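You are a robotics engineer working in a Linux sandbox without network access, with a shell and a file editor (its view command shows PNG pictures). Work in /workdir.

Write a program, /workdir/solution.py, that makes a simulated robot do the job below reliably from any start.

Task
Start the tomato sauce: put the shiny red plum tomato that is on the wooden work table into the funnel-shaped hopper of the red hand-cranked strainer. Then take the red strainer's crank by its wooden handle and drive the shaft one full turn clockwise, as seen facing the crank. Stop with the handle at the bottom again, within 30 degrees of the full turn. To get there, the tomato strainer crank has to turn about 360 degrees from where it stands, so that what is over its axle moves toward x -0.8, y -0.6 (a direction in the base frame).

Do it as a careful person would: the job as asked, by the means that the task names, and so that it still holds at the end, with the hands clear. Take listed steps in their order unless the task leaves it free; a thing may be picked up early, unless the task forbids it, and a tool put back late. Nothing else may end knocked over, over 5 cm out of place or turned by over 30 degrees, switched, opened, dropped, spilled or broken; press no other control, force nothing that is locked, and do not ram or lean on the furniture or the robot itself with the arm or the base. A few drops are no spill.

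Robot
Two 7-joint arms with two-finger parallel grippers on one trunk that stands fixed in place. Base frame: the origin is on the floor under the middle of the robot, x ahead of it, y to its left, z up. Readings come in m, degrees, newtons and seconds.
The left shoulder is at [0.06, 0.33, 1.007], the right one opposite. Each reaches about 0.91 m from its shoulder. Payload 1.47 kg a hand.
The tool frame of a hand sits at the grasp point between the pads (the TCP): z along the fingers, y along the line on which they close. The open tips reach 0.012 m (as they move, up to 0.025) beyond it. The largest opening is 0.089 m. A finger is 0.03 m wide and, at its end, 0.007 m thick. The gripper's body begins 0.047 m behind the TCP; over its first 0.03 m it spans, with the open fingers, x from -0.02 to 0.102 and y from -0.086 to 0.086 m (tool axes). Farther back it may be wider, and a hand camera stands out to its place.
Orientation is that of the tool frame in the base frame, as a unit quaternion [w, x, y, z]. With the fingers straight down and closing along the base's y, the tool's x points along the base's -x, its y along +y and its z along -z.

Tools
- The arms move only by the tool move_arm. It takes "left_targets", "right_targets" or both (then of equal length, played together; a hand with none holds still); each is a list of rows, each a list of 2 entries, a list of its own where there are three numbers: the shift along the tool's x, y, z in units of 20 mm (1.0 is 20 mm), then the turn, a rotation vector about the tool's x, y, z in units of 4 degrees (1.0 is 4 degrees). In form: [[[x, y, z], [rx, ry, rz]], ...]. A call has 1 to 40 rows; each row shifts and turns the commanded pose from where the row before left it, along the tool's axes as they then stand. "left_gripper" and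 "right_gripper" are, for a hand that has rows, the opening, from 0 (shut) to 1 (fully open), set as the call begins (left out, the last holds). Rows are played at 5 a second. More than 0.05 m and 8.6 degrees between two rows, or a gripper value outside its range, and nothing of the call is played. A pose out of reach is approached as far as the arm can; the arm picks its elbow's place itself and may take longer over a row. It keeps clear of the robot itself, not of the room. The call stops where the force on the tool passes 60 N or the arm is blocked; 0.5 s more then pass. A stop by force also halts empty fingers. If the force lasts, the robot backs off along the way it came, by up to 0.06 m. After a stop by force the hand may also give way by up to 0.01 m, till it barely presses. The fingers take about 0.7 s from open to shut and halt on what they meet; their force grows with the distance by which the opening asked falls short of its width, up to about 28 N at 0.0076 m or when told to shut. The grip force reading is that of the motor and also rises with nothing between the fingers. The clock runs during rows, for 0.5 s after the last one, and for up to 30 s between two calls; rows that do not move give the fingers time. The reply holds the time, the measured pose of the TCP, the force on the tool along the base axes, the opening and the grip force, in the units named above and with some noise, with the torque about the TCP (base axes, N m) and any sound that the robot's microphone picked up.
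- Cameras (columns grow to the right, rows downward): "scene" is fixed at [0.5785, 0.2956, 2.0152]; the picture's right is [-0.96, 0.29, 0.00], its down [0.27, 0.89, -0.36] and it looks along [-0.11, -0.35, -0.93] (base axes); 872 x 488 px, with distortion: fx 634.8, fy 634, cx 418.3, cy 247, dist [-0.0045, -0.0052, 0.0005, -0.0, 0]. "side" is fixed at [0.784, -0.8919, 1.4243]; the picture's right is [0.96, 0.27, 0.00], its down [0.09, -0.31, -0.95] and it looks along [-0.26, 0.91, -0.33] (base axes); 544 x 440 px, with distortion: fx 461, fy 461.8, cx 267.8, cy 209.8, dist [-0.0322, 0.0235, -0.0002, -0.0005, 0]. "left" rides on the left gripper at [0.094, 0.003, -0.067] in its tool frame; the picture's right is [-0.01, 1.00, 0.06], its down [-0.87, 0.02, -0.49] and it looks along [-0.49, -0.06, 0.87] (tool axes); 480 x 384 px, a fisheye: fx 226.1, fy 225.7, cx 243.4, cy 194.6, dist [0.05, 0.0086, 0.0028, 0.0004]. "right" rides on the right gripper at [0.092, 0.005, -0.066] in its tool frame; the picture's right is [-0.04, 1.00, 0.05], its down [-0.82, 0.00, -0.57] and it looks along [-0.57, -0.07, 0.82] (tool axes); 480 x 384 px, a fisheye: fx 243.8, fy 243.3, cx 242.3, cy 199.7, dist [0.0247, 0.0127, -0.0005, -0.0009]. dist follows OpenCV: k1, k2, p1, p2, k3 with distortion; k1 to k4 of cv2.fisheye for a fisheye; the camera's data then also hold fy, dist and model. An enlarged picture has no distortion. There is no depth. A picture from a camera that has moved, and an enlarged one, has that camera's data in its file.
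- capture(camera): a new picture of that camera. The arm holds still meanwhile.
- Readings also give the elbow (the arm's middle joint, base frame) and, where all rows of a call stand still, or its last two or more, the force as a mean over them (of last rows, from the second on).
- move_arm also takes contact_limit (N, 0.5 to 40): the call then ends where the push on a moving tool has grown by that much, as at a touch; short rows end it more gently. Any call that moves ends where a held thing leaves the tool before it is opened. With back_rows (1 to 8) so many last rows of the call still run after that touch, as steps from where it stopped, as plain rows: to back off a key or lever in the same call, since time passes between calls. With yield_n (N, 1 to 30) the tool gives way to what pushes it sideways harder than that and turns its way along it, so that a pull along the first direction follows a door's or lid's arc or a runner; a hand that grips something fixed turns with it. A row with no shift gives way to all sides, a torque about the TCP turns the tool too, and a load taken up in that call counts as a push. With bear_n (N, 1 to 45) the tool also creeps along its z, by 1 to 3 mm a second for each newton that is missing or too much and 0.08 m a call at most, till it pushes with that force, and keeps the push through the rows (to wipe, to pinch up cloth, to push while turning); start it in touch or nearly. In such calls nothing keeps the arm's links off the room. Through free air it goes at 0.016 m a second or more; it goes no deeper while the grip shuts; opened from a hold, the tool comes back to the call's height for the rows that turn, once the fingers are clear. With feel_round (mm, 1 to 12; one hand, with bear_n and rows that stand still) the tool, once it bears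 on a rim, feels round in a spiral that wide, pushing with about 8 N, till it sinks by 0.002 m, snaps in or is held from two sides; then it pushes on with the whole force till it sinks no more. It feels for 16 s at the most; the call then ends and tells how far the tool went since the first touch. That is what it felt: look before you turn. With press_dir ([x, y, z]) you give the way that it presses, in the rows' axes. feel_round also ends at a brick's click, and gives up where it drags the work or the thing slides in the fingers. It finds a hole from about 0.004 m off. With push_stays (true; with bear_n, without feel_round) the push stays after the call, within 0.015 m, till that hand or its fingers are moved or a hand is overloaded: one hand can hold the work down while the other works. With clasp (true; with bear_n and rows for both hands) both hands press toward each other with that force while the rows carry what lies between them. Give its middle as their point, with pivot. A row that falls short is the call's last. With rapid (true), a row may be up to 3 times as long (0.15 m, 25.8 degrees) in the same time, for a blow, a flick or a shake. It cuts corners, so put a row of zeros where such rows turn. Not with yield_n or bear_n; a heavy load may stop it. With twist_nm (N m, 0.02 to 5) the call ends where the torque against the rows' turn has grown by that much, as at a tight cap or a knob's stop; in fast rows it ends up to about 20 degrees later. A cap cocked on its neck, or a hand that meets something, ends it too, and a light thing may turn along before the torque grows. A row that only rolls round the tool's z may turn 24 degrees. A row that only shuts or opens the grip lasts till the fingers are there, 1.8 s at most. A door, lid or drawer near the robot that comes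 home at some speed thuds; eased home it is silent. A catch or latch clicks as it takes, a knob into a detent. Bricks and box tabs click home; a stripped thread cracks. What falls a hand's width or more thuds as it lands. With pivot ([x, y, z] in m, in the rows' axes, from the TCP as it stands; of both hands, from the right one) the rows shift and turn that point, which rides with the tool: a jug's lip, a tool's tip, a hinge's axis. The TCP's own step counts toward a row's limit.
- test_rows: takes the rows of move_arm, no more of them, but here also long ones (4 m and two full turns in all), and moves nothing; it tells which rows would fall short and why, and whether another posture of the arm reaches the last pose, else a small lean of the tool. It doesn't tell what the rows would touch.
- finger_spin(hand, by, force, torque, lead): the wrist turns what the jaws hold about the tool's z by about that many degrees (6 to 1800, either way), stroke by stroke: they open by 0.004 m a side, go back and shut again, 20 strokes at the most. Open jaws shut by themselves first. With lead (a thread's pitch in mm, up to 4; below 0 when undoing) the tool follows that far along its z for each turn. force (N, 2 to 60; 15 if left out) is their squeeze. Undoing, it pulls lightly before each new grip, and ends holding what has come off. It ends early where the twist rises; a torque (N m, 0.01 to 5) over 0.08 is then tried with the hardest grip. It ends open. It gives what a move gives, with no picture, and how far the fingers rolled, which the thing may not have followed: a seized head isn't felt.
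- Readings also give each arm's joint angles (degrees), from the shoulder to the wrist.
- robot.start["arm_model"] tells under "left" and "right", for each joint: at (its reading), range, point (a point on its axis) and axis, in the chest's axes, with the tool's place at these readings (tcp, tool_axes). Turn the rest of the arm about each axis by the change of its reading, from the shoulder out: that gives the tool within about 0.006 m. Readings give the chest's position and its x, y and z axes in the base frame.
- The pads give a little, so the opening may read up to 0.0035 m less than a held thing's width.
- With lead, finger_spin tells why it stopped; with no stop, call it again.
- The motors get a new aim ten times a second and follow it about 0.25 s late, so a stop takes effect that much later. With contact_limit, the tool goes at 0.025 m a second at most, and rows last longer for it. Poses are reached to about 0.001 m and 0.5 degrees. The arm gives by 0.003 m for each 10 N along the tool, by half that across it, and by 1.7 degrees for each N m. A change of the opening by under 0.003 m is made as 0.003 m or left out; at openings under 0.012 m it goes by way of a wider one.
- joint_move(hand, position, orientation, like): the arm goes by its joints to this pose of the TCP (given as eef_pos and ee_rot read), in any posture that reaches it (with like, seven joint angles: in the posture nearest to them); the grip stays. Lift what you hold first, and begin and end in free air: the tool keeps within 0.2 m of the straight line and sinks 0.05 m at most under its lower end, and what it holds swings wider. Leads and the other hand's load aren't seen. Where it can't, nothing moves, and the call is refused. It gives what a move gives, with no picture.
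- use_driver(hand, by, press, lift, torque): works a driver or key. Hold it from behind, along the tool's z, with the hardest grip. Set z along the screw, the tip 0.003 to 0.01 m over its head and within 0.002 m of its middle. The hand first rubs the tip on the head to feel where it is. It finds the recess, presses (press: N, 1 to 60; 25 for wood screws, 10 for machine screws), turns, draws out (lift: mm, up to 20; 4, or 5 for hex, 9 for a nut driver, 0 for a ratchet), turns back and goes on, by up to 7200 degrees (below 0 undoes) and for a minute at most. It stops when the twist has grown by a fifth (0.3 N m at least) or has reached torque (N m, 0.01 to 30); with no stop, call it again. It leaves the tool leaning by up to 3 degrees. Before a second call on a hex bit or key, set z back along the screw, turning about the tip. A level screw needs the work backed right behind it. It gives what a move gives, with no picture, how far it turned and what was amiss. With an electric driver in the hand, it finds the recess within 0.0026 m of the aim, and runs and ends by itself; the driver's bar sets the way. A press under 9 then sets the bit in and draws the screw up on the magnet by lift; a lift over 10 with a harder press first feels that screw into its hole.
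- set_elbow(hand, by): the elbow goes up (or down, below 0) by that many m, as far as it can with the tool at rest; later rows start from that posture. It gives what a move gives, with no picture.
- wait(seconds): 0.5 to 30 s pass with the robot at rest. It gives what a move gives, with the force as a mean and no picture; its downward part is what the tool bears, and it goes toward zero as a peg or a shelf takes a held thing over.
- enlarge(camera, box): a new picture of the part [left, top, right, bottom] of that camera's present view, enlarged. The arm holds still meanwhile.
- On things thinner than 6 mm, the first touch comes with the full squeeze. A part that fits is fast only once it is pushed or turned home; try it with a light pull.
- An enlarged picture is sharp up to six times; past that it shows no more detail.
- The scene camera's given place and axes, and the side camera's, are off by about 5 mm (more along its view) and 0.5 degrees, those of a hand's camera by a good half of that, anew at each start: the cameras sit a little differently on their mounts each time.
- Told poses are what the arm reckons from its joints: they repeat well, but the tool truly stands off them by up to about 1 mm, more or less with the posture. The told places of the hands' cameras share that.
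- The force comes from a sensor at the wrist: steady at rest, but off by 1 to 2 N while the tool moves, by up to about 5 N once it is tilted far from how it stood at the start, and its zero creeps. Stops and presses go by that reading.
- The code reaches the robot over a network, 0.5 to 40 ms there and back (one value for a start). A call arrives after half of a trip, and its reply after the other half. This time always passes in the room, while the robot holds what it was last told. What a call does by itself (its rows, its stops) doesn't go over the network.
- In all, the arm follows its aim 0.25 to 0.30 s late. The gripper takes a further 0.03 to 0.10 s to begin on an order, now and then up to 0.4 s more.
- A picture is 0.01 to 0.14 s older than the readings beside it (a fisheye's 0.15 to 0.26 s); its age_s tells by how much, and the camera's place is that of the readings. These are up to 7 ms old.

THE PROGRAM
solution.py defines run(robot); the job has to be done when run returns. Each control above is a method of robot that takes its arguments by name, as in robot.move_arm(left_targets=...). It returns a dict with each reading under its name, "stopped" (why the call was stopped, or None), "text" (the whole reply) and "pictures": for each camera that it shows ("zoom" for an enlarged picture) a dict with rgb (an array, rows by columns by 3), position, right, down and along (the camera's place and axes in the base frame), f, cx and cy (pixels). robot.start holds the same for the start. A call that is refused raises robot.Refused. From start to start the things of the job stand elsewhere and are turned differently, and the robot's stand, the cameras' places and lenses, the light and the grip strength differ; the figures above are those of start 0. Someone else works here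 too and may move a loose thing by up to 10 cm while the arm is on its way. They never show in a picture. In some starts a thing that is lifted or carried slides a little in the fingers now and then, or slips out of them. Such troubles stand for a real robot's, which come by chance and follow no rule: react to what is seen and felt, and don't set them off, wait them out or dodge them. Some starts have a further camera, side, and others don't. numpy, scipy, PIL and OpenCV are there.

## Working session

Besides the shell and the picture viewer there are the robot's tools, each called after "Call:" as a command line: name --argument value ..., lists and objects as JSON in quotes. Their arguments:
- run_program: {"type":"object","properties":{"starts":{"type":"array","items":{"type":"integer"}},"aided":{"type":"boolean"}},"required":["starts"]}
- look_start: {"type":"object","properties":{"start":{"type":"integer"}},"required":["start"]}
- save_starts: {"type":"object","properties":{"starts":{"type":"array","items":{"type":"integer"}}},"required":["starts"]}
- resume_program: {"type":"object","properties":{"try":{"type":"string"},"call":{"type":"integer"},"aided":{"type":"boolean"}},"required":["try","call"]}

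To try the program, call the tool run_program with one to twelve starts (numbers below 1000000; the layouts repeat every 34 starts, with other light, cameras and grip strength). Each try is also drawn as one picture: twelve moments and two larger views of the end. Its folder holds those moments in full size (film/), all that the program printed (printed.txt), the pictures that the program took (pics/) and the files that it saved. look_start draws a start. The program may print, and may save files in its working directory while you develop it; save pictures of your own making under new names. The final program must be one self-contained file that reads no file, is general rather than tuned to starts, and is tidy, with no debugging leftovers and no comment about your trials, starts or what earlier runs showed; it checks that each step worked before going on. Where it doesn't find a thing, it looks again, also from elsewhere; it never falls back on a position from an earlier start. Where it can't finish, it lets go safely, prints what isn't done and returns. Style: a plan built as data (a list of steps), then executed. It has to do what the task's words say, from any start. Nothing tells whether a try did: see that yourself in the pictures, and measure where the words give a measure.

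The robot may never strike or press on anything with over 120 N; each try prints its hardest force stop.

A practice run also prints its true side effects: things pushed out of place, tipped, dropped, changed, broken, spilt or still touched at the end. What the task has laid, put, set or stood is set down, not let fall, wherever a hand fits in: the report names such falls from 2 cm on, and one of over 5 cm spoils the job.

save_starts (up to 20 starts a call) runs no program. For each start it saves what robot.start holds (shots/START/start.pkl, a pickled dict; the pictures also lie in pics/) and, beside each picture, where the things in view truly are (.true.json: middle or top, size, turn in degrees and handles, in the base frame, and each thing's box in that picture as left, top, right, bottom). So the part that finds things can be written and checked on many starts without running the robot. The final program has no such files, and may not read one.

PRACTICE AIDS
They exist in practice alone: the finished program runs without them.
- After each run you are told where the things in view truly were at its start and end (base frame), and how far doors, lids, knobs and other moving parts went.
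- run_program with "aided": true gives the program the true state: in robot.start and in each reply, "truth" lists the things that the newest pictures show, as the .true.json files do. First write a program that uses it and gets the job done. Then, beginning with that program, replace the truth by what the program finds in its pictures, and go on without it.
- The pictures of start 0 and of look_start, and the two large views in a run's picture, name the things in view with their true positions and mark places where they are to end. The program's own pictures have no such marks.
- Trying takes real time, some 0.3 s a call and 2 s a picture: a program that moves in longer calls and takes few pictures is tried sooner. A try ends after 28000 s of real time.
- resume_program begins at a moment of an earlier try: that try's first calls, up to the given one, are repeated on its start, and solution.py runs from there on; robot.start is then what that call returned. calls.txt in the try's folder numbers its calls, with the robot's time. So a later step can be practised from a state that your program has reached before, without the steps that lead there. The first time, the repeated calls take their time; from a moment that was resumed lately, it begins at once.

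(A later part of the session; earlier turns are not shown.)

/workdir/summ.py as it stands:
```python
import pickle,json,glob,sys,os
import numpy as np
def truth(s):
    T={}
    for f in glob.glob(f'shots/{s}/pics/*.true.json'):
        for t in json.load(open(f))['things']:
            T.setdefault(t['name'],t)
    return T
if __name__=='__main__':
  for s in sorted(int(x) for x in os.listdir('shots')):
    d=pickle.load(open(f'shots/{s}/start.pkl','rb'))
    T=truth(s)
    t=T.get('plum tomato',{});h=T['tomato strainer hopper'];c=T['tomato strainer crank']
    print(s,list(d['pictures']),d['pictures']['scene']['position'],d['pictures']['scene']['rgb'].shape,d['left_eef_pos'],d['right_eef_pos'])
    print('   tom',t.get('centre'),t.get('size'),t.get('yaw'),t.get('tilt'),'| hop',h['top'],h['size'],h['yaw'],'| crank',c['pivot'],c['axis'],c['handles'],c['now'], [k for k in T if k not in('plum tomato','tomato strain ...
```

```bash
cd /workdir && python summ.py | tail -40; python -c "
import cv2,scipy,numpy
import numpy as np
ims=[cv2.resize(cv2.imread(f'shots/{s}/pics/000_scene.png'),(490,274)) for s in range(18,34)]
cv2.imwrite(f'pics/m2.png',np.vstack([np.hstack(ims[i*4:i*4+4]) for i in range(4)]))
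"
```

```text
20 ['scene', 'right', 'left', 'side'] [ 0.2951 -0.0976  2.0486] (488, 872, 3) [0.256, 0.1937, 1.3178] [0.3128, -0.067, 1.3179]
   tom [0.778, -0.098, 0.874] [0.039, 0.056, 0.039] -126.0 17 | hop [0.484, 0.147, 1.06] [0.08, 0.08] 47.0 | crank [0.432, 0.194, 1.026] [0.74, -0.68, 0.0] [[0.392, 0.231, 0.912]] 0.0 []
21 ['scene', 'right', 'left', 'side'] [ 0.1081 -0.089   2.0553] (488, 872, 3) [0.3114, 0.0736, 1.3252] [0.2817, -0.1525, 1.3262]
   tom [0.748, -0.312, 0.884] [0.042, 0.06, 0.042] -139.0 17 | hop [0.438, -0.011, 1.068] [0.08, 0.08] 38.0 | crank [0.395, 0.044, 1.034] [0.62, -0.78, 0.0] [[0.36, 0.087, 0.92]] 0.0 []
22 ['scene', 'right', 'left', 'side'] [ 0.1637 -0.2205  2.1077] (488, 872, 3) [0.3095, 0.0831, 1.3173] [0.2819, -0.1514, 1.3171]
   tom [0.745, -0.386, 0.875] [0.042, 0.061, 0.042] -141.0 17 | hop [0.399, 0.026, 1.06] [0.08, 0.08] 39.0 | crank [0.355, 0.08, 1.026] [0.63, -0.78, 0.0] [[0.32, 0.123, 0.911]] 0.0 []
23 ['scene', 'right', 'left', 'side'] [ 0.1634 -0.1465  2.1251] (488, 872, 3) [0.2962, 0.1206, 1.3236] [0.2662, -0.1782, 1.3235]
   tom [0.845, -0.33, 0.881] [0.04, 0.058, 0.04] -125.0 17 | hop [0.401, 0.039, 1.066] [0.08, 0.08] 51.0 | crank [0.347, 0.082, 1.032] [0.78, -0.62, 0.0] [[0.304, 0.117, 0.917]] 0.0 []
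24 ['scene', 'right', 'left', 'side'] [ 0.81   -0.4329  2.1177] (488, 872, 3) [0.3032, 0.103, 1.3188] [0.2829, -0.152, 1.3186]
   tom [1.291, 0.046, 0.877] [0.043, 0.062, 0.043] -92.0 17 | hop [0.683, 0.056, 1.061] [0.08, 0.08] 89.0 | crank [0.613, 0.057, 1.027] [1.0, -0.02, 0.0] [[0.558, 0.058, 0.912]] 0.0 []
25 ['scene', 'right', 'left', 'side'] [ 0.3327 -0.1688  2.1012] (488, 872, 3) [0.2818, 0.1528, 1.3222] [0.3037, -0.1006, 1.3224]
   tom [0.747, -0.158, 0.88] [0.041, 0.06, 0.041] -131.0 17 | hop [0.372, 0.114, 1.065] [0.08, 0.08] 52.0 | crank [0.317, 0.158, 1.031] [0.78, -0.62, 0.0] [[0.274, 0.192, 0.916]] 0.0 []
26 ['scene', 'right', 'left', 'side'] [ 0.1821 -0.0185  2.0372] (488, 872, 3) [0.2467, 0.2038, 1.3243] [0.3154, -0.0563, 1.3252]
   tom [0.763, -0.099, 0.881] [0.037, 0.054, 0.037] -133.0 17 | hop [0.475, 0.159, 1.068] [0.08, 0.08] 46.0 | crank [0.425, 0.208, 1.033] [0.72, -0.7, 0.0] [[0.385, 0.246, 0.918]] 0.0 []
27 ['scene', 'right', 'left', 'side'] [ 0.3423 -0.2116  2.0532] (488, 872, 3) [0.2904, 0.1339, 1.3234] [0.2896, -0.1378, 1.3239]
   tom [0.722, -0.251, 0.88] [0.039, 0.056, 0.039] -144.0 17 | hop [0.495, 0.042, 1.066] [0.08, 0.08] 38.0 | crank [0.452, 0.097, 1.032] [0.62, -0.78, 0.0] [[0.418, 0.14, 0.917]] 0.0 []
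28 ['scene', 'right', 'left', 'side'] [ 0.3943 -0.0869  2.033 ] (488, 872, 3) [0.2547, 0.1939, 1.3175] [0.3191, -0.014, 1.3172]
   tom [0.739, -0.06, 0.875] [0.04, 0.058, 0.04] -137.0 17 | hop [0.486, 0.179, 1.06] [0.08, 0.08] 49.0 | crank [0.433, 0.225, 1.026] [0.76, -0.65, 0.0] [[0.392, 0.261, 0.911]] 0.0 []
29 ['scene', 'right', 'left', 'side'] [0.363  0.0489 2.2511] (488, 872, 3) [0.3272, 0.3297, 1.2293] [0.1896, -0.258, 1.3565]
   tom [0.388, -0.855, 0.891] [0.037, 0.054, 0.037] 178.0 17 | hop [0.407, -0.297, 1.077] [0.08, 0.08] -5.0 | crank [0.413, -0.227, 1.043] [-0.08, -1.0, 0.0] [[0.417, -0.172, 0.928]] 0.0 []
30 ['scene', 'right', 'left', 'side'] [ 0.2098 -0.0654  2.272 ] (488, 872, 3) [0.4336, 0.3302, 1.2296] [0.2214, -0.2314, 1.3224]
   tom [0.422, -0.872, 0.88] [0.042, 0.061, 0.042] 176.0 17 | hop [0.432, -0.292, 1.065] [0.08, 0.08] -1.0 | crank [0.434, -0.222, 1.031] [-0.02, -1.0, 0.0] [[0.435, -0.167, 0.916]] 0.0 []
31 ['scene', 'right', 'left', 'side'] [ 0.3413 -0.1041  2.0965] (488, 872, 3) [0.2845, 0.1477, 1.3317] [0.2955, -0.1224, 1.3319]
   tom [0.844, -0.23, 0.887] [0.038, 0.055, 0.038] -135.0 17 | hop [0.531, 0.11, 1.074] [0.08, 0.08] 44.0 | crank [0.483, 0.161, 1.04] [0.69, -0.72, 0.0] [[0.445, 0.2, 0.925]] 0.0 []
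32 ['scene', 'right', 'left', 'side'] [ 0.2852 -0.4234  2.2915] (488, 872, 3) [0.3277, 0.3303, 1.2299] [0.2055, -0.2453, 1.3228]
   tom [0.354, -0.891, 0.877] [0.037, 0.054, 0.037] 174.0 17 | hop [0.42, -0.295, 1.065] [0.08, 0.08] -4.0 | crank [0.425, -0.226, 1.031] [-0.07, -1.0, 0.0] [[0.429, -0.171, 0.916]] 0.0 []
33 ['scene', 'right', 'left', 'side'] [ 0.4195 -0.1614  2.1119] (488, 872, 3) [0.2905, 0.1352, 1.3239] [0.2912, -0.1333, 1.3242]
   tom [0.836, -0.296, 0.881] [0.041, 0.06, 0.041] -138.0 17 | hop [0.516, 0.077, 1.066] [0.08, 0.08] 39.0 | crank [0.472, 0.131, 1.032] [0.62, -0.78, 0.0] [[0.438, 0.174, 0.917]] 0.0 []
34 ['scene', 'right', 'left', 'side'] [ 0.3799 -0.4856  2.0765] (488, 872, 3) [0.2985, 0.1155, 1.3238] [0.2868, -0.5162, 1.3235]
   tom [0.828, -0.204, 0.881] [0.04, 0.058, 0.04] -136.0 17 | hop [0.513, 0.083, 1.066] [0.08, 0.08] 39.0 | crank [0.468, 0.137, 1.032] [0.64, -0.77, 0.0] [[0.433, 0.18, 0.917]] 0.0 []
35 ['scene', 'right', 'left', 'side'] [ 0.2697 -0.201   2.0945] (488, 872, 3) [0.2708, 0.1719, 1.3275] [0.306, -0.0943, 1.3278]
   tom [0.847, -0.235, 0.884] [0.037, 0.054, 0.037] -141.0 17 | hop [0.48, 0.134, 1.07] [0.08, 0.08] 46.0 | crank [0.43, 0.183, 1.036] [0.71, -0.7, 0.0] [[0.391, 0.222, 0.921]] 0.0 []
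36 ['scene', 'right', 'left', 'side'] [ 0.2084 -0.1703  2.0124] (488, 872, 3) [0.2475, 0.2036, 1.3214] [0.313, -0.069, 1.3214]
   tom [0.742, -0.082, 0.878] [0.039, 0.057, 0.039] -126.0 17 | hop [0.466, 0.164, 1.064] [0.08, 0.08] 49.0 | crank [0.413, 0.21, 1.03] [0.75, -0.66, 0.0] [[0.372, 0.246, 0.915]] 0.0 []
37 ['scene', 'right', 'left', 'side'] [ 0.4081 -0.1863  2.1017] (488, 872, 3) [0.2759, 0.1629, 1.3246] [0.3043, -0.102, 1.3243]
   tom [0.802, -0.24, 0.882] [0.043, 0.062, 0.043] -145.0 17 | hop [0.47, 0.122, 1.067] [0.08, 0.08] 44.0 | crank [0.422, 0.173, 1.033] [0.69, -0.72, 0.0] [[0.384, 0.213, 0.918]] 0.0 []
38 ['scene', 'right', 'left', 'side'] [0.3081 0.3052 1.99  ] (488, 872, 3) [0.2855, 0.1459, 1.3208] [0.3153, -0.0576, 1.3208]
   tom [0.73, -0.159, 0.877] [0.039, 0.056, 0.039] -132.0 20 | hop [0.471, 0.114, 1.064] [0.08, 0.08] 46.0 | crank [0.421, 0.163, 1.029] [0.71, -0.7, 0.0] [[0.382, 0.202, 0.914]] 0.0 []
39 ['scene', 'right', 'left', 'side'] [0.2775 0.1553 2.0927] (488, 872, 3) [0.327, 0.3302, 1.2296] [0.2039, -0.2474, 1.3216]
   tom [0.729, -0.556, 0.878] [0.04, 0.058, 0.04] -145.0 17 | hop [0.373, -0.104, 1.064] [0.08, 0.08] 38.0 | crank [0.329, -0.049, 1.03] [0.62, -0.79, 0.0] [[0.295, -0.005, 0.915]] 0.0 []
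```

View /workdir/pics/m2.png

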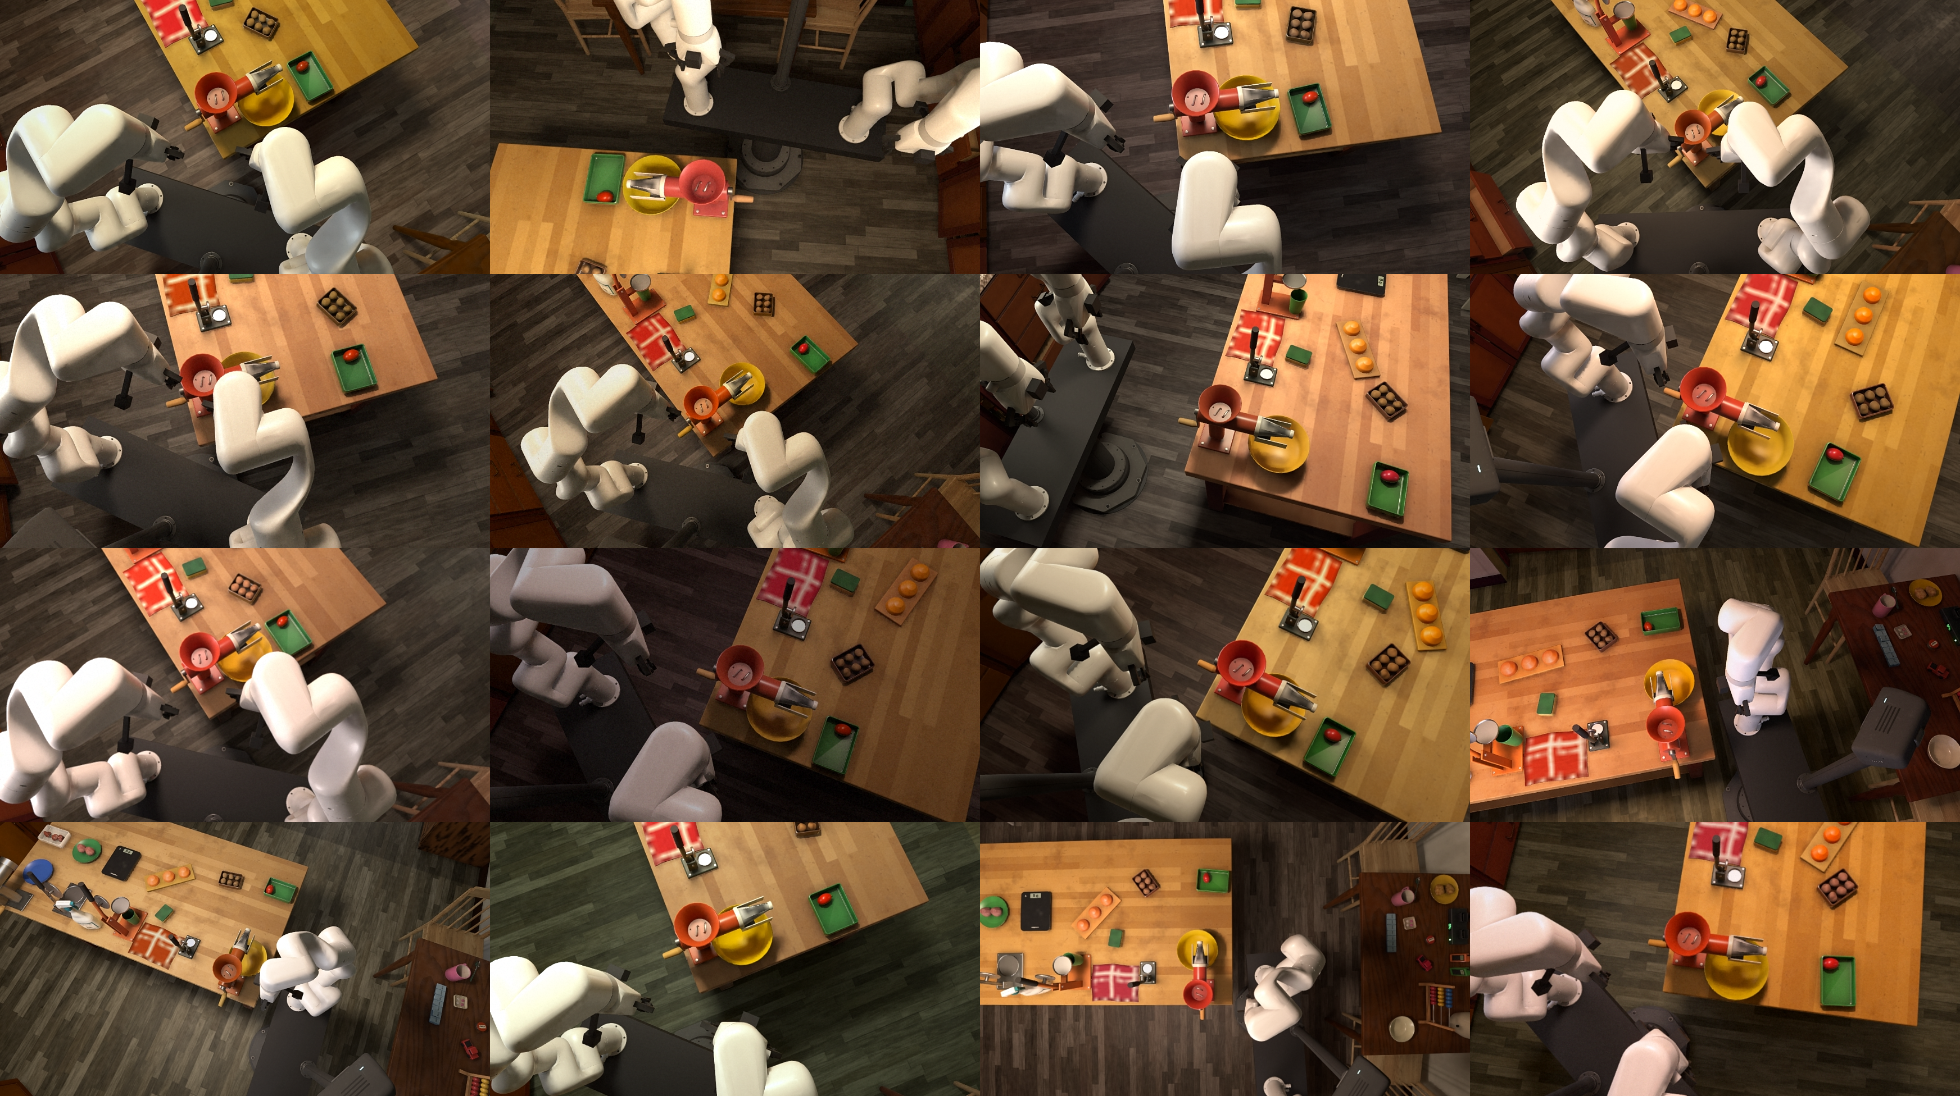

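```bash
cd /workdir && cat > solution.py <<'E'
import numpy as np, pickle
def run(robot):
    print([a for a in dir(robot) if not a.startswith('_')])
    out=[]
    for cam,box in [('side',[215,165,345,305]),('scene',[350,280,510,430]),('scene',[165,195,295,315]),('side',[315,340,455,440]),('left',[180,160,310,310]),('right',[290,130,420,290])]:
        r=robot.enlarge(camera=cam,box=box)
        print(r['text'][:300], r.keys())
        z=r['pictures']['zoom']; print({a:(b.shape if a=='rgb' else b) for a,b in z.items()})
    r=robot.capture(camera='left'); print(r['text'], r['pictures'].keys())
    r=robot.move_arm(left_targets=[[[0,0,-1],[0,0,0]]]); print(r['text'], r['pictures'].keys(), r.keys())
    r=robot.test_rows(left_targets=[[[-40,0,0],[0,0,0]]]); print(r)
    r=robot.test_rows(left_targets=[[[-4,0,0],[0,0,0]]]); print(r)
    r=robot.test_rows(left_targets=[[[0,0,0],[0,0,40]]]); print(r)
    r=robot.test_rows(left_targets=[[[0,0,0],[0,0,-40]]]); print(r)
    r=robot.test_rows(left_targets=[[[0,-12,0],[0,0,0]]]); print(r)
E
```

```text
(no output)
```

Call:
run_program --starts '[0]' --aided true

```text
start 0: the program ran to its end; ended at 1 s after 13 calls; force stops 0; side effects: none; picture: runs/003_start0/film.png
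truly, at the start (base frame, m): plum tomato middle [0.828, -0.204, 0.881], turned -136.0 degrees; tomato strainer hopper top [0.513, 0.084, 1.066], turned 40.0 degrees; tomato strainer crank middle [0.448, 0.163, 0.948], turned to 0.0 degrees (shut 0.0, open 360.0)
truly, at the end (base frame, m): plum tomato middle [0.828, -0.204, 0.881], turned -136.0 degrees; tomato strainer hopper top [0.513, 0.084, 1.066], turned 40.0 degrees; tomato strainer crank middle [0.448, 0.163, 0.948], turned to 0.0 degrees (shut 0.0, open 360.0)
truly, parts that move: tomato strainer crank turns from 0 (shut) to 360 (open) degrees: 0 at the start, 0 to 0 on the way, 0 at the end
': 'tomato strainer crank', 'centre': [0.448, 0.163, 0.948], 'handles': [[0.433, 0.18, 0.917]], 'moves': 'turns', 'axis': [0.64, -0.77, 0.0], 'pivot': [0.468, 0.138, 1.032], 'now': 0.0, 'shut_open': [0.0, 360.0]}], 'pictures': {}}
{'stopped': None, 'text': 'left hand would fall short: row 1 (row 1: joint 1, 7 at its end (1 is at the shoulder); short by 0.001 m and 81.0 degrees; another posture of the arm reaches the last pose)', 'left hand would fall short': 'row 1 (row 1: joint 1, 7 at its end (1 is at the shoulder); short by 0.001 m and 81.0 degrees; another posture of the arm reaches the last pose)', 'truth': [{'name': 'plum tomato', 'centre': [0.828, -0.204, 0.881], 'size': [0.04, 0.058, 0.04], 'yaw': -136.0, 'tilt': 17, 'foot_top_z': [0.852, 0.909]}, {'name': 'tomato strainer hopper', 'top': [0.513, 0.084, 1.066], 'size': [0.08, 0.08], 'yaw': 40.0}, {'name': 'tomato strainer crank', 'centre': [0.448, 0.163, 0.948], 'handles': [[0.433, 0.18, 0.917]], 'moves': 'turns', 'axis': [0.64, -0.77, 0.0], 'pivot': [0.468, 0.138, 1.032], 'now': 0.0, 'shut_open': [0.0, 360.0]}], 'pictures': {}}
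{'stopped': None, 'text': 'every row is in reach', 'every row is in reach': '', 'truth': [{'name': 'plum tomato', 'centre': [0.828, -0.204, 0.881], 'size': [0.04, 0.058, 0.04], 'yaw': -136.0, 'tilt': 17, 'foot_top_z': [0.852, 0.909]}, {'name': 'tomato strainer hopper', 'top': [0.513, 0.084, 1.066], 'size': [0.08, 0.08], 'yaw': 40.0}, {'name': 'tomato strainer crank', 'centre': [0.448, 0.163, 0.948], 'handles': [[0.433, 0.18, 0.917]], 'moves': 'turns', 'axis': [0.64, -0.77, 0.0], 'pivot': [0.468, 0.138, 1.032], 'now': 0.0, 'shut_open': [0.0, 360.0]}], 'pictures': {}}
{'stopped': None, 'text': 'left hand would fall short: row 1 (row 1: the arm is stretched; short by 0.171 m and 0.0 degrees; no clear posture reaches the last pose from here)', 'left hand would fall short': 'row 1 (row 1: the arm is stretched; short by 0.171 m and 0.0 degrees; no clear posture reaches the last pose from here)', 'truth': [{'name': 'plum tomato', 'centre': [0.828, -0.204, 0.881], 'size': [0.04, 0.058, 0.04], 'yaw': -136.0, 'tilt': 17, 'foot_top_z': [0.852, 0.909]}, {'name': 'tomato strainer hopper', 'top': [0.513, 0.084, 1.066], 'size': [0.08, 0.08], 'yaw': 40.0}, {'name': 'tomato strainer crank', 'centre': [0.448, 0.163, 0.948], 'handles': [[0.433, 0.18, 0.917]], 'moves': 'turns', 'axis': [0.64, -0.77, 0.0], 'pivot': [0.468, 0.138, 1.032], 'now': 0.0, 'shut_open': [0.0, 360.0]}], 'pictures': {}}
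```

```bash
cd /workdir && ls -R runs/003_start0 | head -50; cut -c1-420 runs/003_start0/printed.txt | head -70; cat runs/003_start0/calls.txt | cut -c1-200
```

```text
runs/003_start0:
calls.txt
film
film.png
pics
printed.txt
solution.py

runs/003_start0/film:
00_0s.png
01_0s.png
02_0s.png
03_0s.png
04_0s.png
05_0s.png
06_1s.png
07_1s.png
08_1s.png
09_1s.png
10_1s.png
11_1s.png

runs/003_start0/pics:
000_left.json
000_left.png
000_right.json
000_right.png
000_scene.json
000_scene.png
000_side.json
000_side.png
001_zoom.json
001_zoom.png
002_zoom.json
002_zoom.png
003_zoom.json
003_zoom.png
004_zoom.json
004_zoom.png
005_zoom.json
005_zoom.png
006_zoom.json
006_zoom.png
007_left.json
007_left.png
['Refused', 'start']
3.15 times; it has an f, cx and cy of its own dict_keys(['stopped', 'text', '3.15 times; it has an f, cx and cy of its own', 'truth', 'pictures'])
{'position': array([ 0.784 , -0.8919,  1.4243]), 'right': array([0.9615, 0.2748, 0.    ]), 'down': array([ 0.0897, -0.3138, -0.9452]), 'along': array([-0.2598,  0.9088, -0.3264]), 'f': 1454.0, 'cx': 233.3, 'cy': 141.0, 'age_s': 0.056, 'rgb': (442, 544, 3)}
3.24 times; it has an f, cx and cy of its own dict_keys(['stopped', 'text', '3.24 times; it has an f, cx and cy of its own', 'truth', 'pictures'])
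{'position': array([0.5785, 0.2956, 2.0152]), 'right': array([-0.9565,  0.2916,  0.    ]), 'down': array([ 0.2716,  0.8908, -0.3643]), 'along': array([-0.1062, -0.3485, -0.9313]), 'f': 2059.9, 'cx': 398.0, 'cy': -107.4, 'age_s': 0.107, 'rgb': (487, 872, 3)}
4.05 times; it has an f, cx and cy of its own dict_keys(['stopped', 'text', '4.05 times; it has an f, cx and cy of its own', 'truth', 'pictures'])
{'position': array([0.5785, 0.2956, 2.0152]), 'right': array([-0.9565,  0.2916,  0.    ]), 'down': array([ 0.2716,  0.8908, -0.3643]), 'along': array([-0.1062, -0.3485, -0.9313]), 'f': 2573.1, 'cx': 1199.9, 'cy': 211.2, 'age_s': 0.071, 'rgb': (487, 872, 3)}
3.84 times; it has an f, cx and cy of its own dict_keys(['stopped', 'text', '3.84 times; it has an f, cx and cy of its own', 'truth', 'pictures'])
{'position': array([ 0.784 , -0.8919,  1.4243]), 'right': array([0.9615, 0.2748, 0.    ]), 'down': array([ 0.0897, -0.3138, -0.9452]), 'along': array([-0.2598,  0.9088, -0.3264]), 'f': 1768.6, 'cx': -181.9, 'cy': -459.2, 'age_s': 0.089, 'rgb': (442, 544, 3)}
2.93 times; it has an f, cx and cy of its own dict_keys(['stopped', 'text', '2.93 times; it has an f, cx and cy of its own', 'truth', 'pictures'])
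{'position': array([0.2025, 0.1269, 1.3903]), 'right': array([ 0.0066,  0.9983, -0.0589]), 'down': array([0.871 , 0.0233, 0.4909]), 'along': array([ 0.4914, -0.0546, -0.8692]), 'f': 661.5, 'cx': 234.4, 'cy': 104.5, 'age_s': 0.2, 'rgb': (480, 480, 3)}
2.39 times; it has an f, cx and cy of its own dict_keys(['stopped', 'text', '2.39 times; it has an f, cx and cy of its own', 'truth', 'pictures'])
{'position': array([ 0.2087, -0.1019,  1.39  ]), 'right': array([ 0.0421,  0.9979, -0.05  ]), 'down': array([ 0.8202, -0.006 ,  0.5721]), 'along': array([ 0.5706, -0.0651, -0.8187]), 'f': 583.9, 'cx': -86.5, 'cy': 206.4, 'age_s': 0.198, 'rgb': (480, 480, 3)}
taken dict_keys(['left'])
t: 1.0
left_eef_pos: [0.2962, 0.1226, 1.3432]
left_ee_rot: [0.0, -0.001, 1.0, -0.001]
left_ft_force: [0.1, 0.1, -0.1]
left_torque: [0.0, 0.01, 0.0]
left_opening: 0.0888
left_grip_force: 0.1
left_joint angles: [40.6, -3.1, 0.7, 50.9, 0.1, 132.1, -138.7]
left_elbow: [0.0869, 0.306, 1.302]
right_eef_pos: [0.3017, -0.1078, 1.3236]
right_ee_rot: [0.0, 0.0, 1.0, 0.0]
right_ft_force: [0.2, -0.1, 0.0]
right_torque: [0.02, 0.02, 0.0]
right_opening: 0.0888
right_grip_force: 0.0
right_joint angles: [37.9, -5.6, 4.0, 58.9, 0.5, 126.7, -137.9]
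right_elbow: [0.0759, -0.3129, 1.304]
left joints allow a turn about the tool's z of: [30.0, -310.0]
chest position: [-0.0001, -0.0, 1.007]
chest axes: [[1.0, 0.0, 0.0], [0.0, 1.0, 0.0], [0.0, 0.0, 1.0]] dict_keys([]) dict_keys(['stopped', 'text', 't', 'left_eef_pos', 'left_ee_rot', 'left_ft_force', 'left_torque', 'left_opening', 'left_grip_force', 'left_joint angles', 'left_elbow', 'right_eef_pos', 'right_ee_rot', 'right_ft_force', 'right_torque', 'right_opening', 'right_grip_force', 'right_joint angles', 'right_elbow', "left joints allow a turn about t
{'stopped': None, 'text': 'left hand would fall short: row 1 (row 1: the arm is stretched; short by 0.739 m and 0.0 degrees; no clear posture reaches the last pose from here)', 'left hand would fall short': 'row 1 (row 1: the arm is stretched; short by 0.739 m and 0.0 degrees; no clear posture reaches the last pose from here)', 'truth': [{'name': 'plum tomato', 'centre': [0.828, -0.204, 0.881], 'size': [0.04, 0.058, 
{'stopped': None, 'text': 'left hand would fall short: row 1 (row 1: the arm is stretched; short by 0.019 m and 0.0 degrees; no clear posture reaches the last pose from here; it does with the tool turned by [-30.0, 0.0, 0.0] degrees about the base axes)', 'left hand would fall short': 'row 1 (row 1: the arm is stretched; short by 0.019 m and 0.0 degrees; no clear posture reaches the last pose from here; it does with 
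{'stopped': None, 'text': 'left hand would fall short: row 1 (row 1: joint 1, 7 at its end (1 is at the shoulder); short by 0.001 m and 81.0 degrees; another posture of the arm reaches the last pose)', 'left hand would fall short': 'row 1 (row 1: joint 1, 7 at its end (1 is at the shoulder); short by 0.001 m and 81.0 degrees; another posture of the arm reaches the last pose)', 'truth': [{'name': 'plum tomato', 'centr
{'stopped': None, 'text': 'every row is in reach', 'every row is in reach': '', 'truth': [{'name': 'plum tomato', 'centre': [0.828, -0.204, 0.881], 'size': [0.04, 0.058, 0.04], 'yaw': -136.0, 'tilt': 17, 'foot_top_z': [0.852, 0.909]}, {'name': 'tomato strainer hopper', 'top': [0.513, 0.084, 1.066], 'size': [0.08, 0.08], 'yaw': 40.0}, {'name': 'tomato strainer crank', 'centre': [0.448, 0.163, 0.948], 'handles': [[0.43
{'stopped': None, 'text': 'left hand would fall short: row 1 (row 1: the arm is stretched; short by 0.171 m and 0.0 degrees; no clear posture reaches the last pose from here)', 'left hand would fall short': 'row 1 (row 1: the arm is stretched; short by 0.171 m and 0.0 degrees; no clear posture reaches the last pose from here)', 'truth': [{'name': 'plum tomato', 'centre': [0.828, -0.204, 0.881], 'size': [0.04, 0.058, 
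1 0.1 s enlarge
2 0.1 s enlarge
3 0.1 s enlarge
4 0.1 s enlarge
5 0.2 s enlarge
6 0.2 s enlarge
7 0.2 s capture
8 1.0 s move_arm
9 1.0 s test_rows
10 1.0 s test_rows
11 1.0 s test_rows
12 1.1 s test_rows
13 1.1 s test_rows
```

```bash
cd /workdir && cat > mont.py <<'E'
import cv2,sys,numpy as np
def mont(files,out,cols=3,h=440,labels=None):
    ims=[cv2.imread(f) if isinstance(f,str) else f for f in files]
    ims=[cv2.resize(i,(int(i.shape[1]*h/i.shape[0]),h),interpolation=cv2.INTER_AREA if i.shape[0]>h else cv2.INTER_CUBIC) for i in ims]
    if labels:
        for i,l in zip(ims,labels): cv2.putText(i,str(l),(3,14),0,0.5,(0,0,0),3); cv2.putText(i,str(l),(3,14),0,0.5,(255,255,255),1)
    rows=[np.hstack(ims[i:i+cols]) for i in range(0,len(ims),cols)]
    W=max(r.shape[1] for r in rows)
    cv2.imwrite(out,np.vstack([np.pad(r,((0,0),(0,W-r.shape[1]),(0,0))) for r in rows]))
if __name__=='__main__':
    mont(sys.argv[4:],sys.argv[1],int(sys.argv[2]),int(sys.argv[3]))
E
python mont.py pics/a.png 3 440 runs/003_start0/pics/00{1,2,5,4,3,6}_zoom.png
```

```text
(no output)
```

View /workdir/pics/a.png

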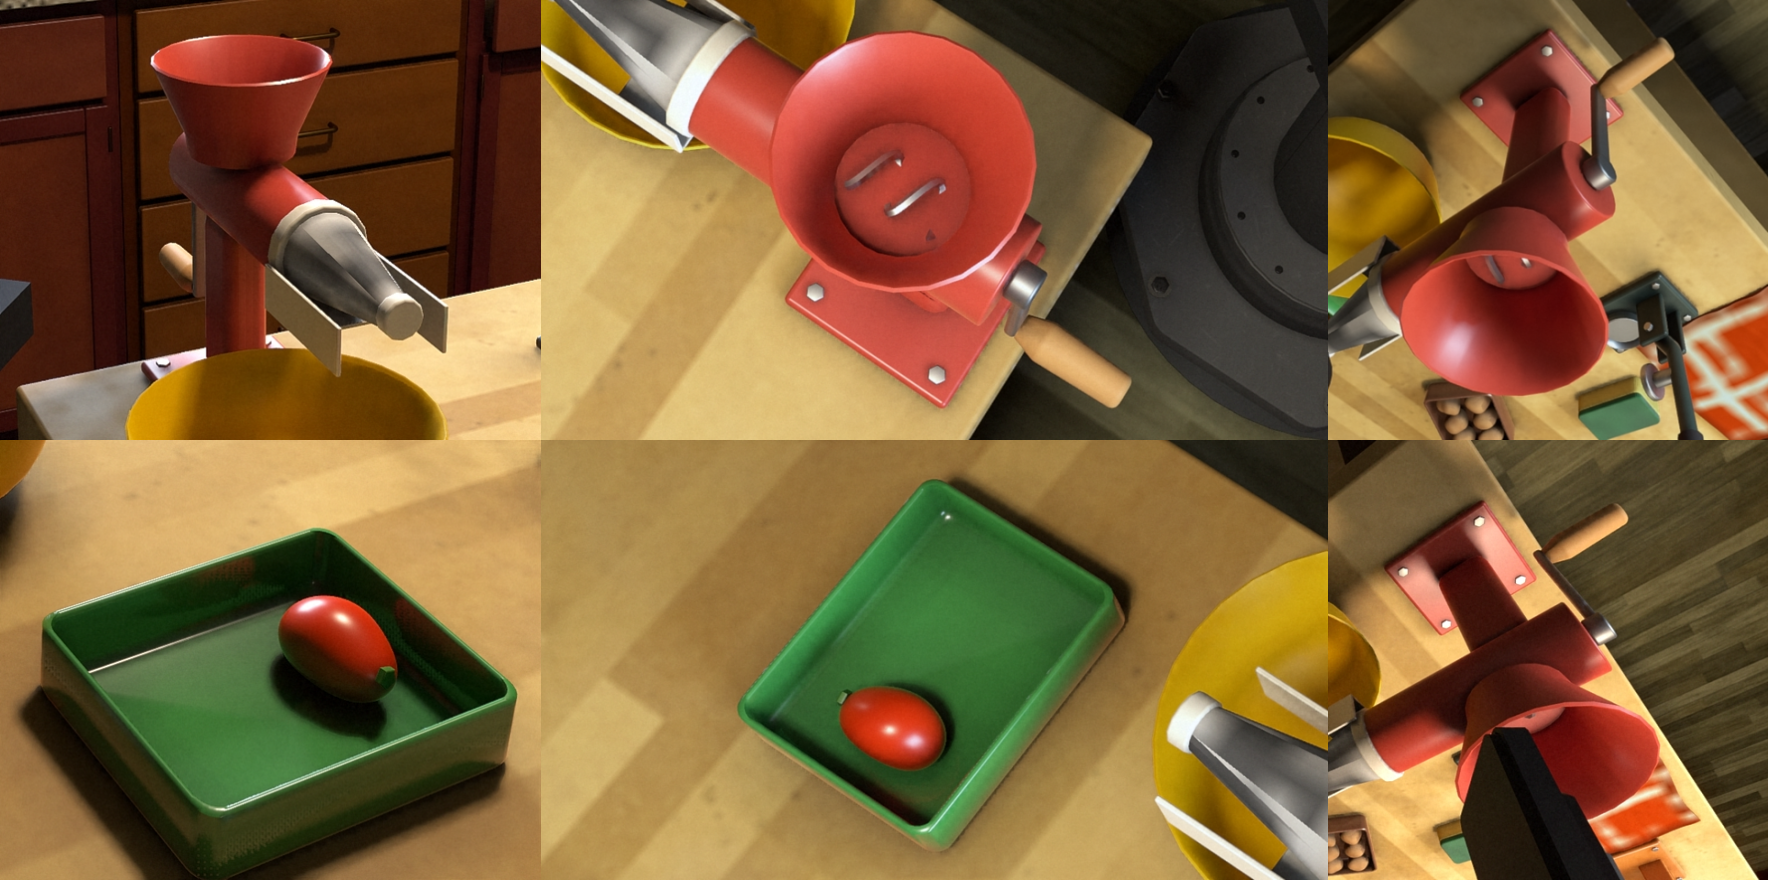

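```bash
cd /workdir && cat > lib0.py <<'E'
import numpy as np, pickle, cv2
from scipy.spatial.transform import Rotation as Rot
UP=np.array([0,0,1.])
def unit(v):
    v=np.asarray(v,float); return v/np.linalg.norm(v)
def q2R(q): return Rot.from_quat([q[1],q[2],q[3],q[0]]).as_matrix()
def R2q(R):
    x,y,z,w=Rot.from_matrix(R).as_quat(); return [float(w),float(x),float(y),float(z)]
def rot(ax,deg): return Rot.from_rotvec(unit(ax)*np.radians(deg)).as_matrix()
def frame(z,y):
    z=unit(z); y=unit(y-z*(y@z)); return np.column_stack([np.cross(y,z),y,z])
def rows_through(p,R,poses,step=0.03,turn=7):
    rows=[]
    for p1,R1 in poses:
        rv=Rot.from_matrix(R.T@R1).as_rotvec()
        n=max(1,int(np.ceil(max(np.linalg.norm(p1-p)/step,np.degrees(np.linalg.norm(rv))/turn))))
        dR=Rot.from_rotvec(rv/n).as_matrix(); d=(p1-p)/n
        for i in range(n):
            rows.append([(R.T@d/0.02).tolist(),(np.degrees(rv/n)/4).tolist()]); R=R@dR
        p=p1
    return rows
class Bot:
    def __init__(s,robot): s.r=robot; s.last=robot.start; s.log=[]
    def pose(s,h): return np.array(s.last[h+'_eef_pos']),q2R(s.last[h+'_ee_rot'])
    def show(s,h,tag=''):
        r=s.last
        s.log.append((tag,h,{k:v for k,v in r.items() if k!='pictures'}))
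        extra=[l for l in r['text'].split('\n') if not l.startswith(('t:','left_','right_','chest','left joints allow','right joints allow'))]
        print(tag,r['t'],r[h+'_eef_pos'],'F',r[h+'_ft_force'],'T',r[h+'_torque'],'o',r[h+'_opening'],r[h+'_grip_force'],'q',r[h+'_joint angles'],r['stopped'] or '',extra or '')
    def go(s,h,poses,grip=None,step=0.03,turn=7,tag='',still=0,**kw):
        rows=rows_through(*s.pose(h),poses,step,turn)+[[[0,0,0],[0,0,0]]]*still
        for i in range(0,len(rows),40):
            a={h+'_targets':rows[i:i+40]}
            if grip is not None: a[h+'_gripper']=grip
            s.last=s.r.move_arm(**a,**kw); s.show(h,tag)
            if s.last['stopped']: break
        return s.last
    def grip(s,h,g,n=5,tag='grip'):
        s.last=s.r.move_arm(**{h+'_targets':[[[0,0,0],[0,0,0]]]*n,h+'_gripper':g}); s.show(h,tag)
def project(c,P):
    P=np.asarray(P,float); d=P-np.array(c['position'])
    x,y,z=d@np.array(c['right']),d@np.array(c['down']),d@np.array(c['along'])
    k=c.get('dist'); m=c.get('model')
    if m=='fisheye':
        r=np.hypot(x,y)+1e-12; t=np.arctan2(r,z); td=t*(1+k[0]*t**2+k[1]*t**4+k[2]*t**6+k[3]*t**8); u,v=x/r*td,y/r*td
    else:
        u,v=x/z,y/z
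        if m:
            r2=u*u+v*v; g=1+k[0]*r2+k[1]*r2**2+k[4]*r2**3
            u,v=u*g+2*k[2]*u*v+k[3]*(r2+2*u*u),v*g+k[2]*(r2+2*v*v)+2*k[3]*u*v
    return np.stack([c['cx']+c['f']*u,c['cy']+c.get('fy',c['f'])*v],-1)
class Kin:
    def __init__(s,m,chest=(0,0,1.007)):
        s.at=np.radians(m['at']); s.lim=np.radians(m['range']); s.pt=np.array(m['point'])+chest; s.ax=np.array([unit(a) for a in m['axis']]); s.tcp=np.array(m['tcp'])+chest; s.R=np.array(m['tool_axes']).T
    def fk(s,q):
        R=np.eye(3);t=np.zeros(3);P=[];A=[]
        for i in range(7):
            P.append(R@s.pt[i]+t);A.append(R@s.ax[i])
            Ri=Rot.from_rotvec(s.ax[i]*(q[i]-s.at[i])).as_matrix()
            t=R@(s.pt[i]-Ri@s.pt[i])+t;R=R@Ri
        p=R@s.tcp+t;P=np.array(P);A=np.array(A)
        return p,R@s.R,np.vstack([np.cross(A,p-P).T,A.T]),P
E
cat lib0.py > solution.py; cat >> solution.py <<'E'
def run(robot):
    b=Bot(robot)
    sd=robot.start['pictures']['side']
    def zoom(P,half=45):
        u=project(sd,P); robot.enlarge(camera='side',box=[int(u[0]-half),int(u[1]-half),int(u[0]+half),int(u[1]+half)])
    p,R=b.pose('right')
    P=np.array([0.50,-0.33,1.15])
    v=unit((P-sd['position'])*[1,1,0])
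    for f in np.linspace(0,1,5)[1:]: b.go('right',[(p+(P-p)*f,R)],tag='mv')
    R1=frame(-UP,np.cross(UP,v))
    for ang in (-30,-60,-70):
        b.go('right',[(P,rot(UP,ang)@R)],tag='turn')
    print(b.last['text'])
    p,R=b.pose('right')
    view=unit(P-sd['position'])
    R1=np.column_stack([view,np.cross(view,UP)/np.linalg.norm(np.cross(view,UP)),np.zeros(3)]);R1[:,2]=np.cross(R1[:,0],R1[:,1])
    b.last=robot.joint_move(hand='right',position=P.tolist(),orientation=R2q(R1)); b.show('right','jm')
    zoom(P-0.07*R1[:,2],80)
    b.grip('right',0.65); zoom(P-0.04*R1[:,2],55)
    b.grip('right',0.45); zoom(P-0.04*R1[:,2],55)
    b.grip('right',0.25); zoom(P-0.04*R1[:,2],55)
    b.go('right',[(P,R1@rot(UP,90))],tag='turn'); zoom(P-0.07*R1[:,2],80)
    robot.capture(camera='side')
    b.grip('right',0.25,20)
    b.last=robot.set_elbow(hand='right',by=-0.05); b.show('right','elb')
    b.grip('right',0.25,20)
    p,R=b.pose('right')
    for d in ([0.05,0,0],[0,0,0],[0.05,0,0],[0,0,0],[0,-0.1,0],[0,0,0]): b.go('right',[(p+d,R)],tag='mv',step=0.01)
    pickle.dump(b.log,open('log.pkl','wb'))
E
```

```text
(no output)
```

Call:
run_program --starts '[0]' --aided true

```text
start 0: the program ran to its end; ended at 42 s after 27 calls; force stops 0; side effects: none; picture: runs/004_start0/film.png
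truly, at the start (base frame, m): plum tomato middle [0.828, -0.204, 0.881], turned -136.0 degrees; tomato strainer hopper top [0.513, 0.084, 1.066], turned 40.0 degrees; tomato strainer crank middle [0.448, 0.163, 0.948], turned to 0.0 degrees (shut 0.0, open 360.0)
truly, at the end (base frame, m): plum tomato middle [0.828, -0.204, 0.881], turned -136.0 degrees; tomato strainer hopper top [0.513, 0.084, 1.066], turned 40.0 degrees; tomato strainer crank middle [0.448, 0.163, 0.948], turned to 0.0 degrees (shut 0.0, open 360.0); sauce bowl middle [0.593, -0.101, 0.904], turned -4.0 degrees; tomato dish middle [0.801, -0.234, 0.876], turned -140.0 degrees
truly, parts that move: tomato strainer crank turns from 0 (shut) to 360 (open) degrees: 0 at the start, 0 to 0 on the way, 0 at the end

left_grip_force: 0.1
left_joint angles: [40.6, -8.5, 0.5, 62.1, 0.1, 126.4, -138.7]
left_elbow: [0.066, 0.324, 1.3052]
right_eef_pos: [0.4995, -0.33, 1.1502]
right_ee_rot: [0.0, 0.573, 0.82, 0.0]
right_ft_force: [0.2, -0.3, -0.1]
right_torque: [0.06, 0.02, 0.0]
right_opening: 0.0888
right_grip_force: 0.1
right_joint angles: [42.0, -6.9, -38.4, 92.6, -4.3, 92.9, -106.4]
right_elbow: [0.0861, -0.35, 1.3031]
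right joints allow a turn about the tool's z of: [280.0, -70.0]
chest position: [-0.0001, -0.0, 1.007]
chest axes: [[1.0, 0.0, 0.0], [0.0, 1.0, 0.0], [0.0, 0.0, 1.0]]
jm 10.3 [0.5, -0.3308, 1.1503] F [0.2, 0.0, 0.2] T [0.01, 0.02, -0.02] o 0.0888 0.1 q [29.8, -13.6, -15.0, 104.9, -26.8, 83.9, -99.8]  
grip 12.3 [0.5, -0.3306, 1.1503] F [-0.1, -0.1, 0.1] T [0.03, 0.0, 0.01] o 0.058 0.1 q [29.9, -13.6, -15.0, 104.9, -26.8, 83.9, -99.7]  
grip 14.1 [0.5, -0.3306, 1.1503] F [-0.1, 0.1, 0.1] T [0.0, 0.0, 0.0] o 0.04 0.0 q [29.9, -13.6, -15.0, 104.9, -26.8, 83.9, -99.7]  
grip 15.9 [0.5, -0.3306, 1.1503] F [-0.1, 0.0, 0.1] T [0.01, -0.01, 0.0] o 0.022 0.0 q [29.9, -13.6, -15.0, 104.9, -26.8, 83.9, -99.7]  
turn 19.1 [0.4998, -0.3296, 1.15] F [-0.1, 0.0, -0.1] T [-0.01, -0.02, 0.01] o 0.022 0.0 q [20.3, -13.4, -7.0, 105.2, -24.5, 82.8, -11.2]  
grip 23.8 [0.4997, -0.3297, 1.1498] F [-0.1, 0.2, -0.2] T [-0.03, -0.03, 0.0] o 0.022 0.0 q [20.3, -13.4, -7.1, 105.2, -24.5, 82.8, -11.4]  
elb 25.7 [0.5001, -0.3297, 1.1496] F [0.2, -0.1, 0.1] T [0.02, 0.03, -0.01] o 0.022 0.1 q [97.8, -37.0, -56.5, 101.5, -54.0, 104.6, 10.2]  
grip 30.3 [0.5, -0.3297, 1.1496] F [0.1, -0.2, 0.0] T [0.03, 0.01, -0.01] o 0.022 0.1 q [97.7, -36.9, -56.5, 101.5, -53.9, 104.5, 10.1]  
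mv 32.1 [0.5498, -0.3296, 1.1498] F [0.0, -0.2, -0.2] T [0.02, 0.0, 0.0] o 0.022 0.0 q [108.6, -31.7, -70.9, 92.3, -53.6, 100.9, 5.7]  
mv 33.7 [0.4997, -0.3295, 1.1501] F [-0.2, -0.4, 0.2] T [0.06, -0.03, 0.01] o 0.022 0.1 q [97.2, -36.5, -56.3, 101.6, -53.6, 104.1, 9.9]  
mv 35.5 [0.55, -0.3293, 1.1496] F [0.2, -0.1, 0.1] T [0.02, 0.02, 0.0] o 0.022 0.0 q [108.6, -31.0, -71.4, 92.1, -53.0, 100.6, 5.3]  
mv 37.3 [0.5002, -0.3301, 1.1493] F [0.3, 0.1, 0.2] T [-0.01, 0.05, -0.02] o 0.022 0.1 q [96.9, -36.1, -56.6, 101.5, -53.2, 103.9, 9.6]  
mv 39.9 [0.5001, -0.4295, 1.1494] F [0.0, 0.0, -0.1] T [-0.01, 0.0, 0.0] o 0.022 0.2 q [87.8, -44.1, -54.9, 103.4, -59.7, 104.3, 0.6]  
mv 42.4 [0.4999, -0.3298, 1.1493] F [-0.1, 0.2, 0.1] T [-0.02, -0.02, 0.0] o 0.022 0.0 q [97.3, -36.4, -56.6, 101.5, -53.5, 104.2, 9.8]
```

```bash
cd /workdir && head -7 runs/004_start0/printed.txt; python mont.py pics/a.png 3 440 runs/004_start0/pics/0*_zoom.png $(ls runs/004_start0/pics/0*_side.png | tail -1); ls runs/004_start0/pics/*zoom.png
```

```text
mv 1.2 [0.3509, -0.1636, 1.2795] F [0.1, 0.1, -0.3] T [-0.01, 0.02, 0.0] o 0.0888 0.0 q [33.7, -12.6, -3.0, 76.1, -0.6, 116.5, -149.6]  
mv 2.4 [0.4014, -0.2193, 1.2378] F [0.1, 0.0, 0.0] T [0.0, 0.01, 0.0] o 0.0888 0.0 q [30.4, -13.8, -9.6, 85.4, -2.3, 108.3, -159.6]  
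mv 3.6 [0.4509, -0.2747, 1.1932] F [-0.3, -0.3, 0.1] T [0.04, -0.04, 0.0] o 0.0888 0.1 q [27.2, -11.8, -15.7, 91.4, -3.4, 99.8, -168.9]  
mv 4.8 [0.5002, -0.3292, 1.1498] F [0.1, -0.3, 0.1] T [0.04, 0.01, 0.0] o 0.0888 0.0 q [49.4, -7.7, -44.9, 92.6, -5.2, 92.8, -175.6]  
turn 6.4 [0.4996, -0.33, 1.15] F [0.2, -0.1, -0.1] T [0.03, 0.03, 0.0] o 0.0888 0.0 q [46.0, -7.4, -41.8, 92.6, -5.0, 92.9, -145.5]  
turn 8.1 [0.5, -0.3303, 1.1501] F [-0.1, 0.0, 0.0] T [0.0, 0.0, 0.0] o 0.0888 0.0 q [43.0, -6.9, -39.3, 92.5, -4.4, 92.9, -116.4]  
turn 9.0 [0.4995, -0.33, 1.1502] F [0.2, -0.3, -0.1] T [0.06, 0.02, 0.0] o 0.0888 0.1 q [42.0, -6.9, -38.4, 92.6, -4.3, 92.9, -106.4]  
runs/004_start0/pics/010_zoom.png
runs/004_start0/pics/013_zoom.png
runs/004_start0/pics/015_zoom.png
runs/004_start0/pics/017_zoom.png
runs/004_start0/pics/020_zoom.png
```

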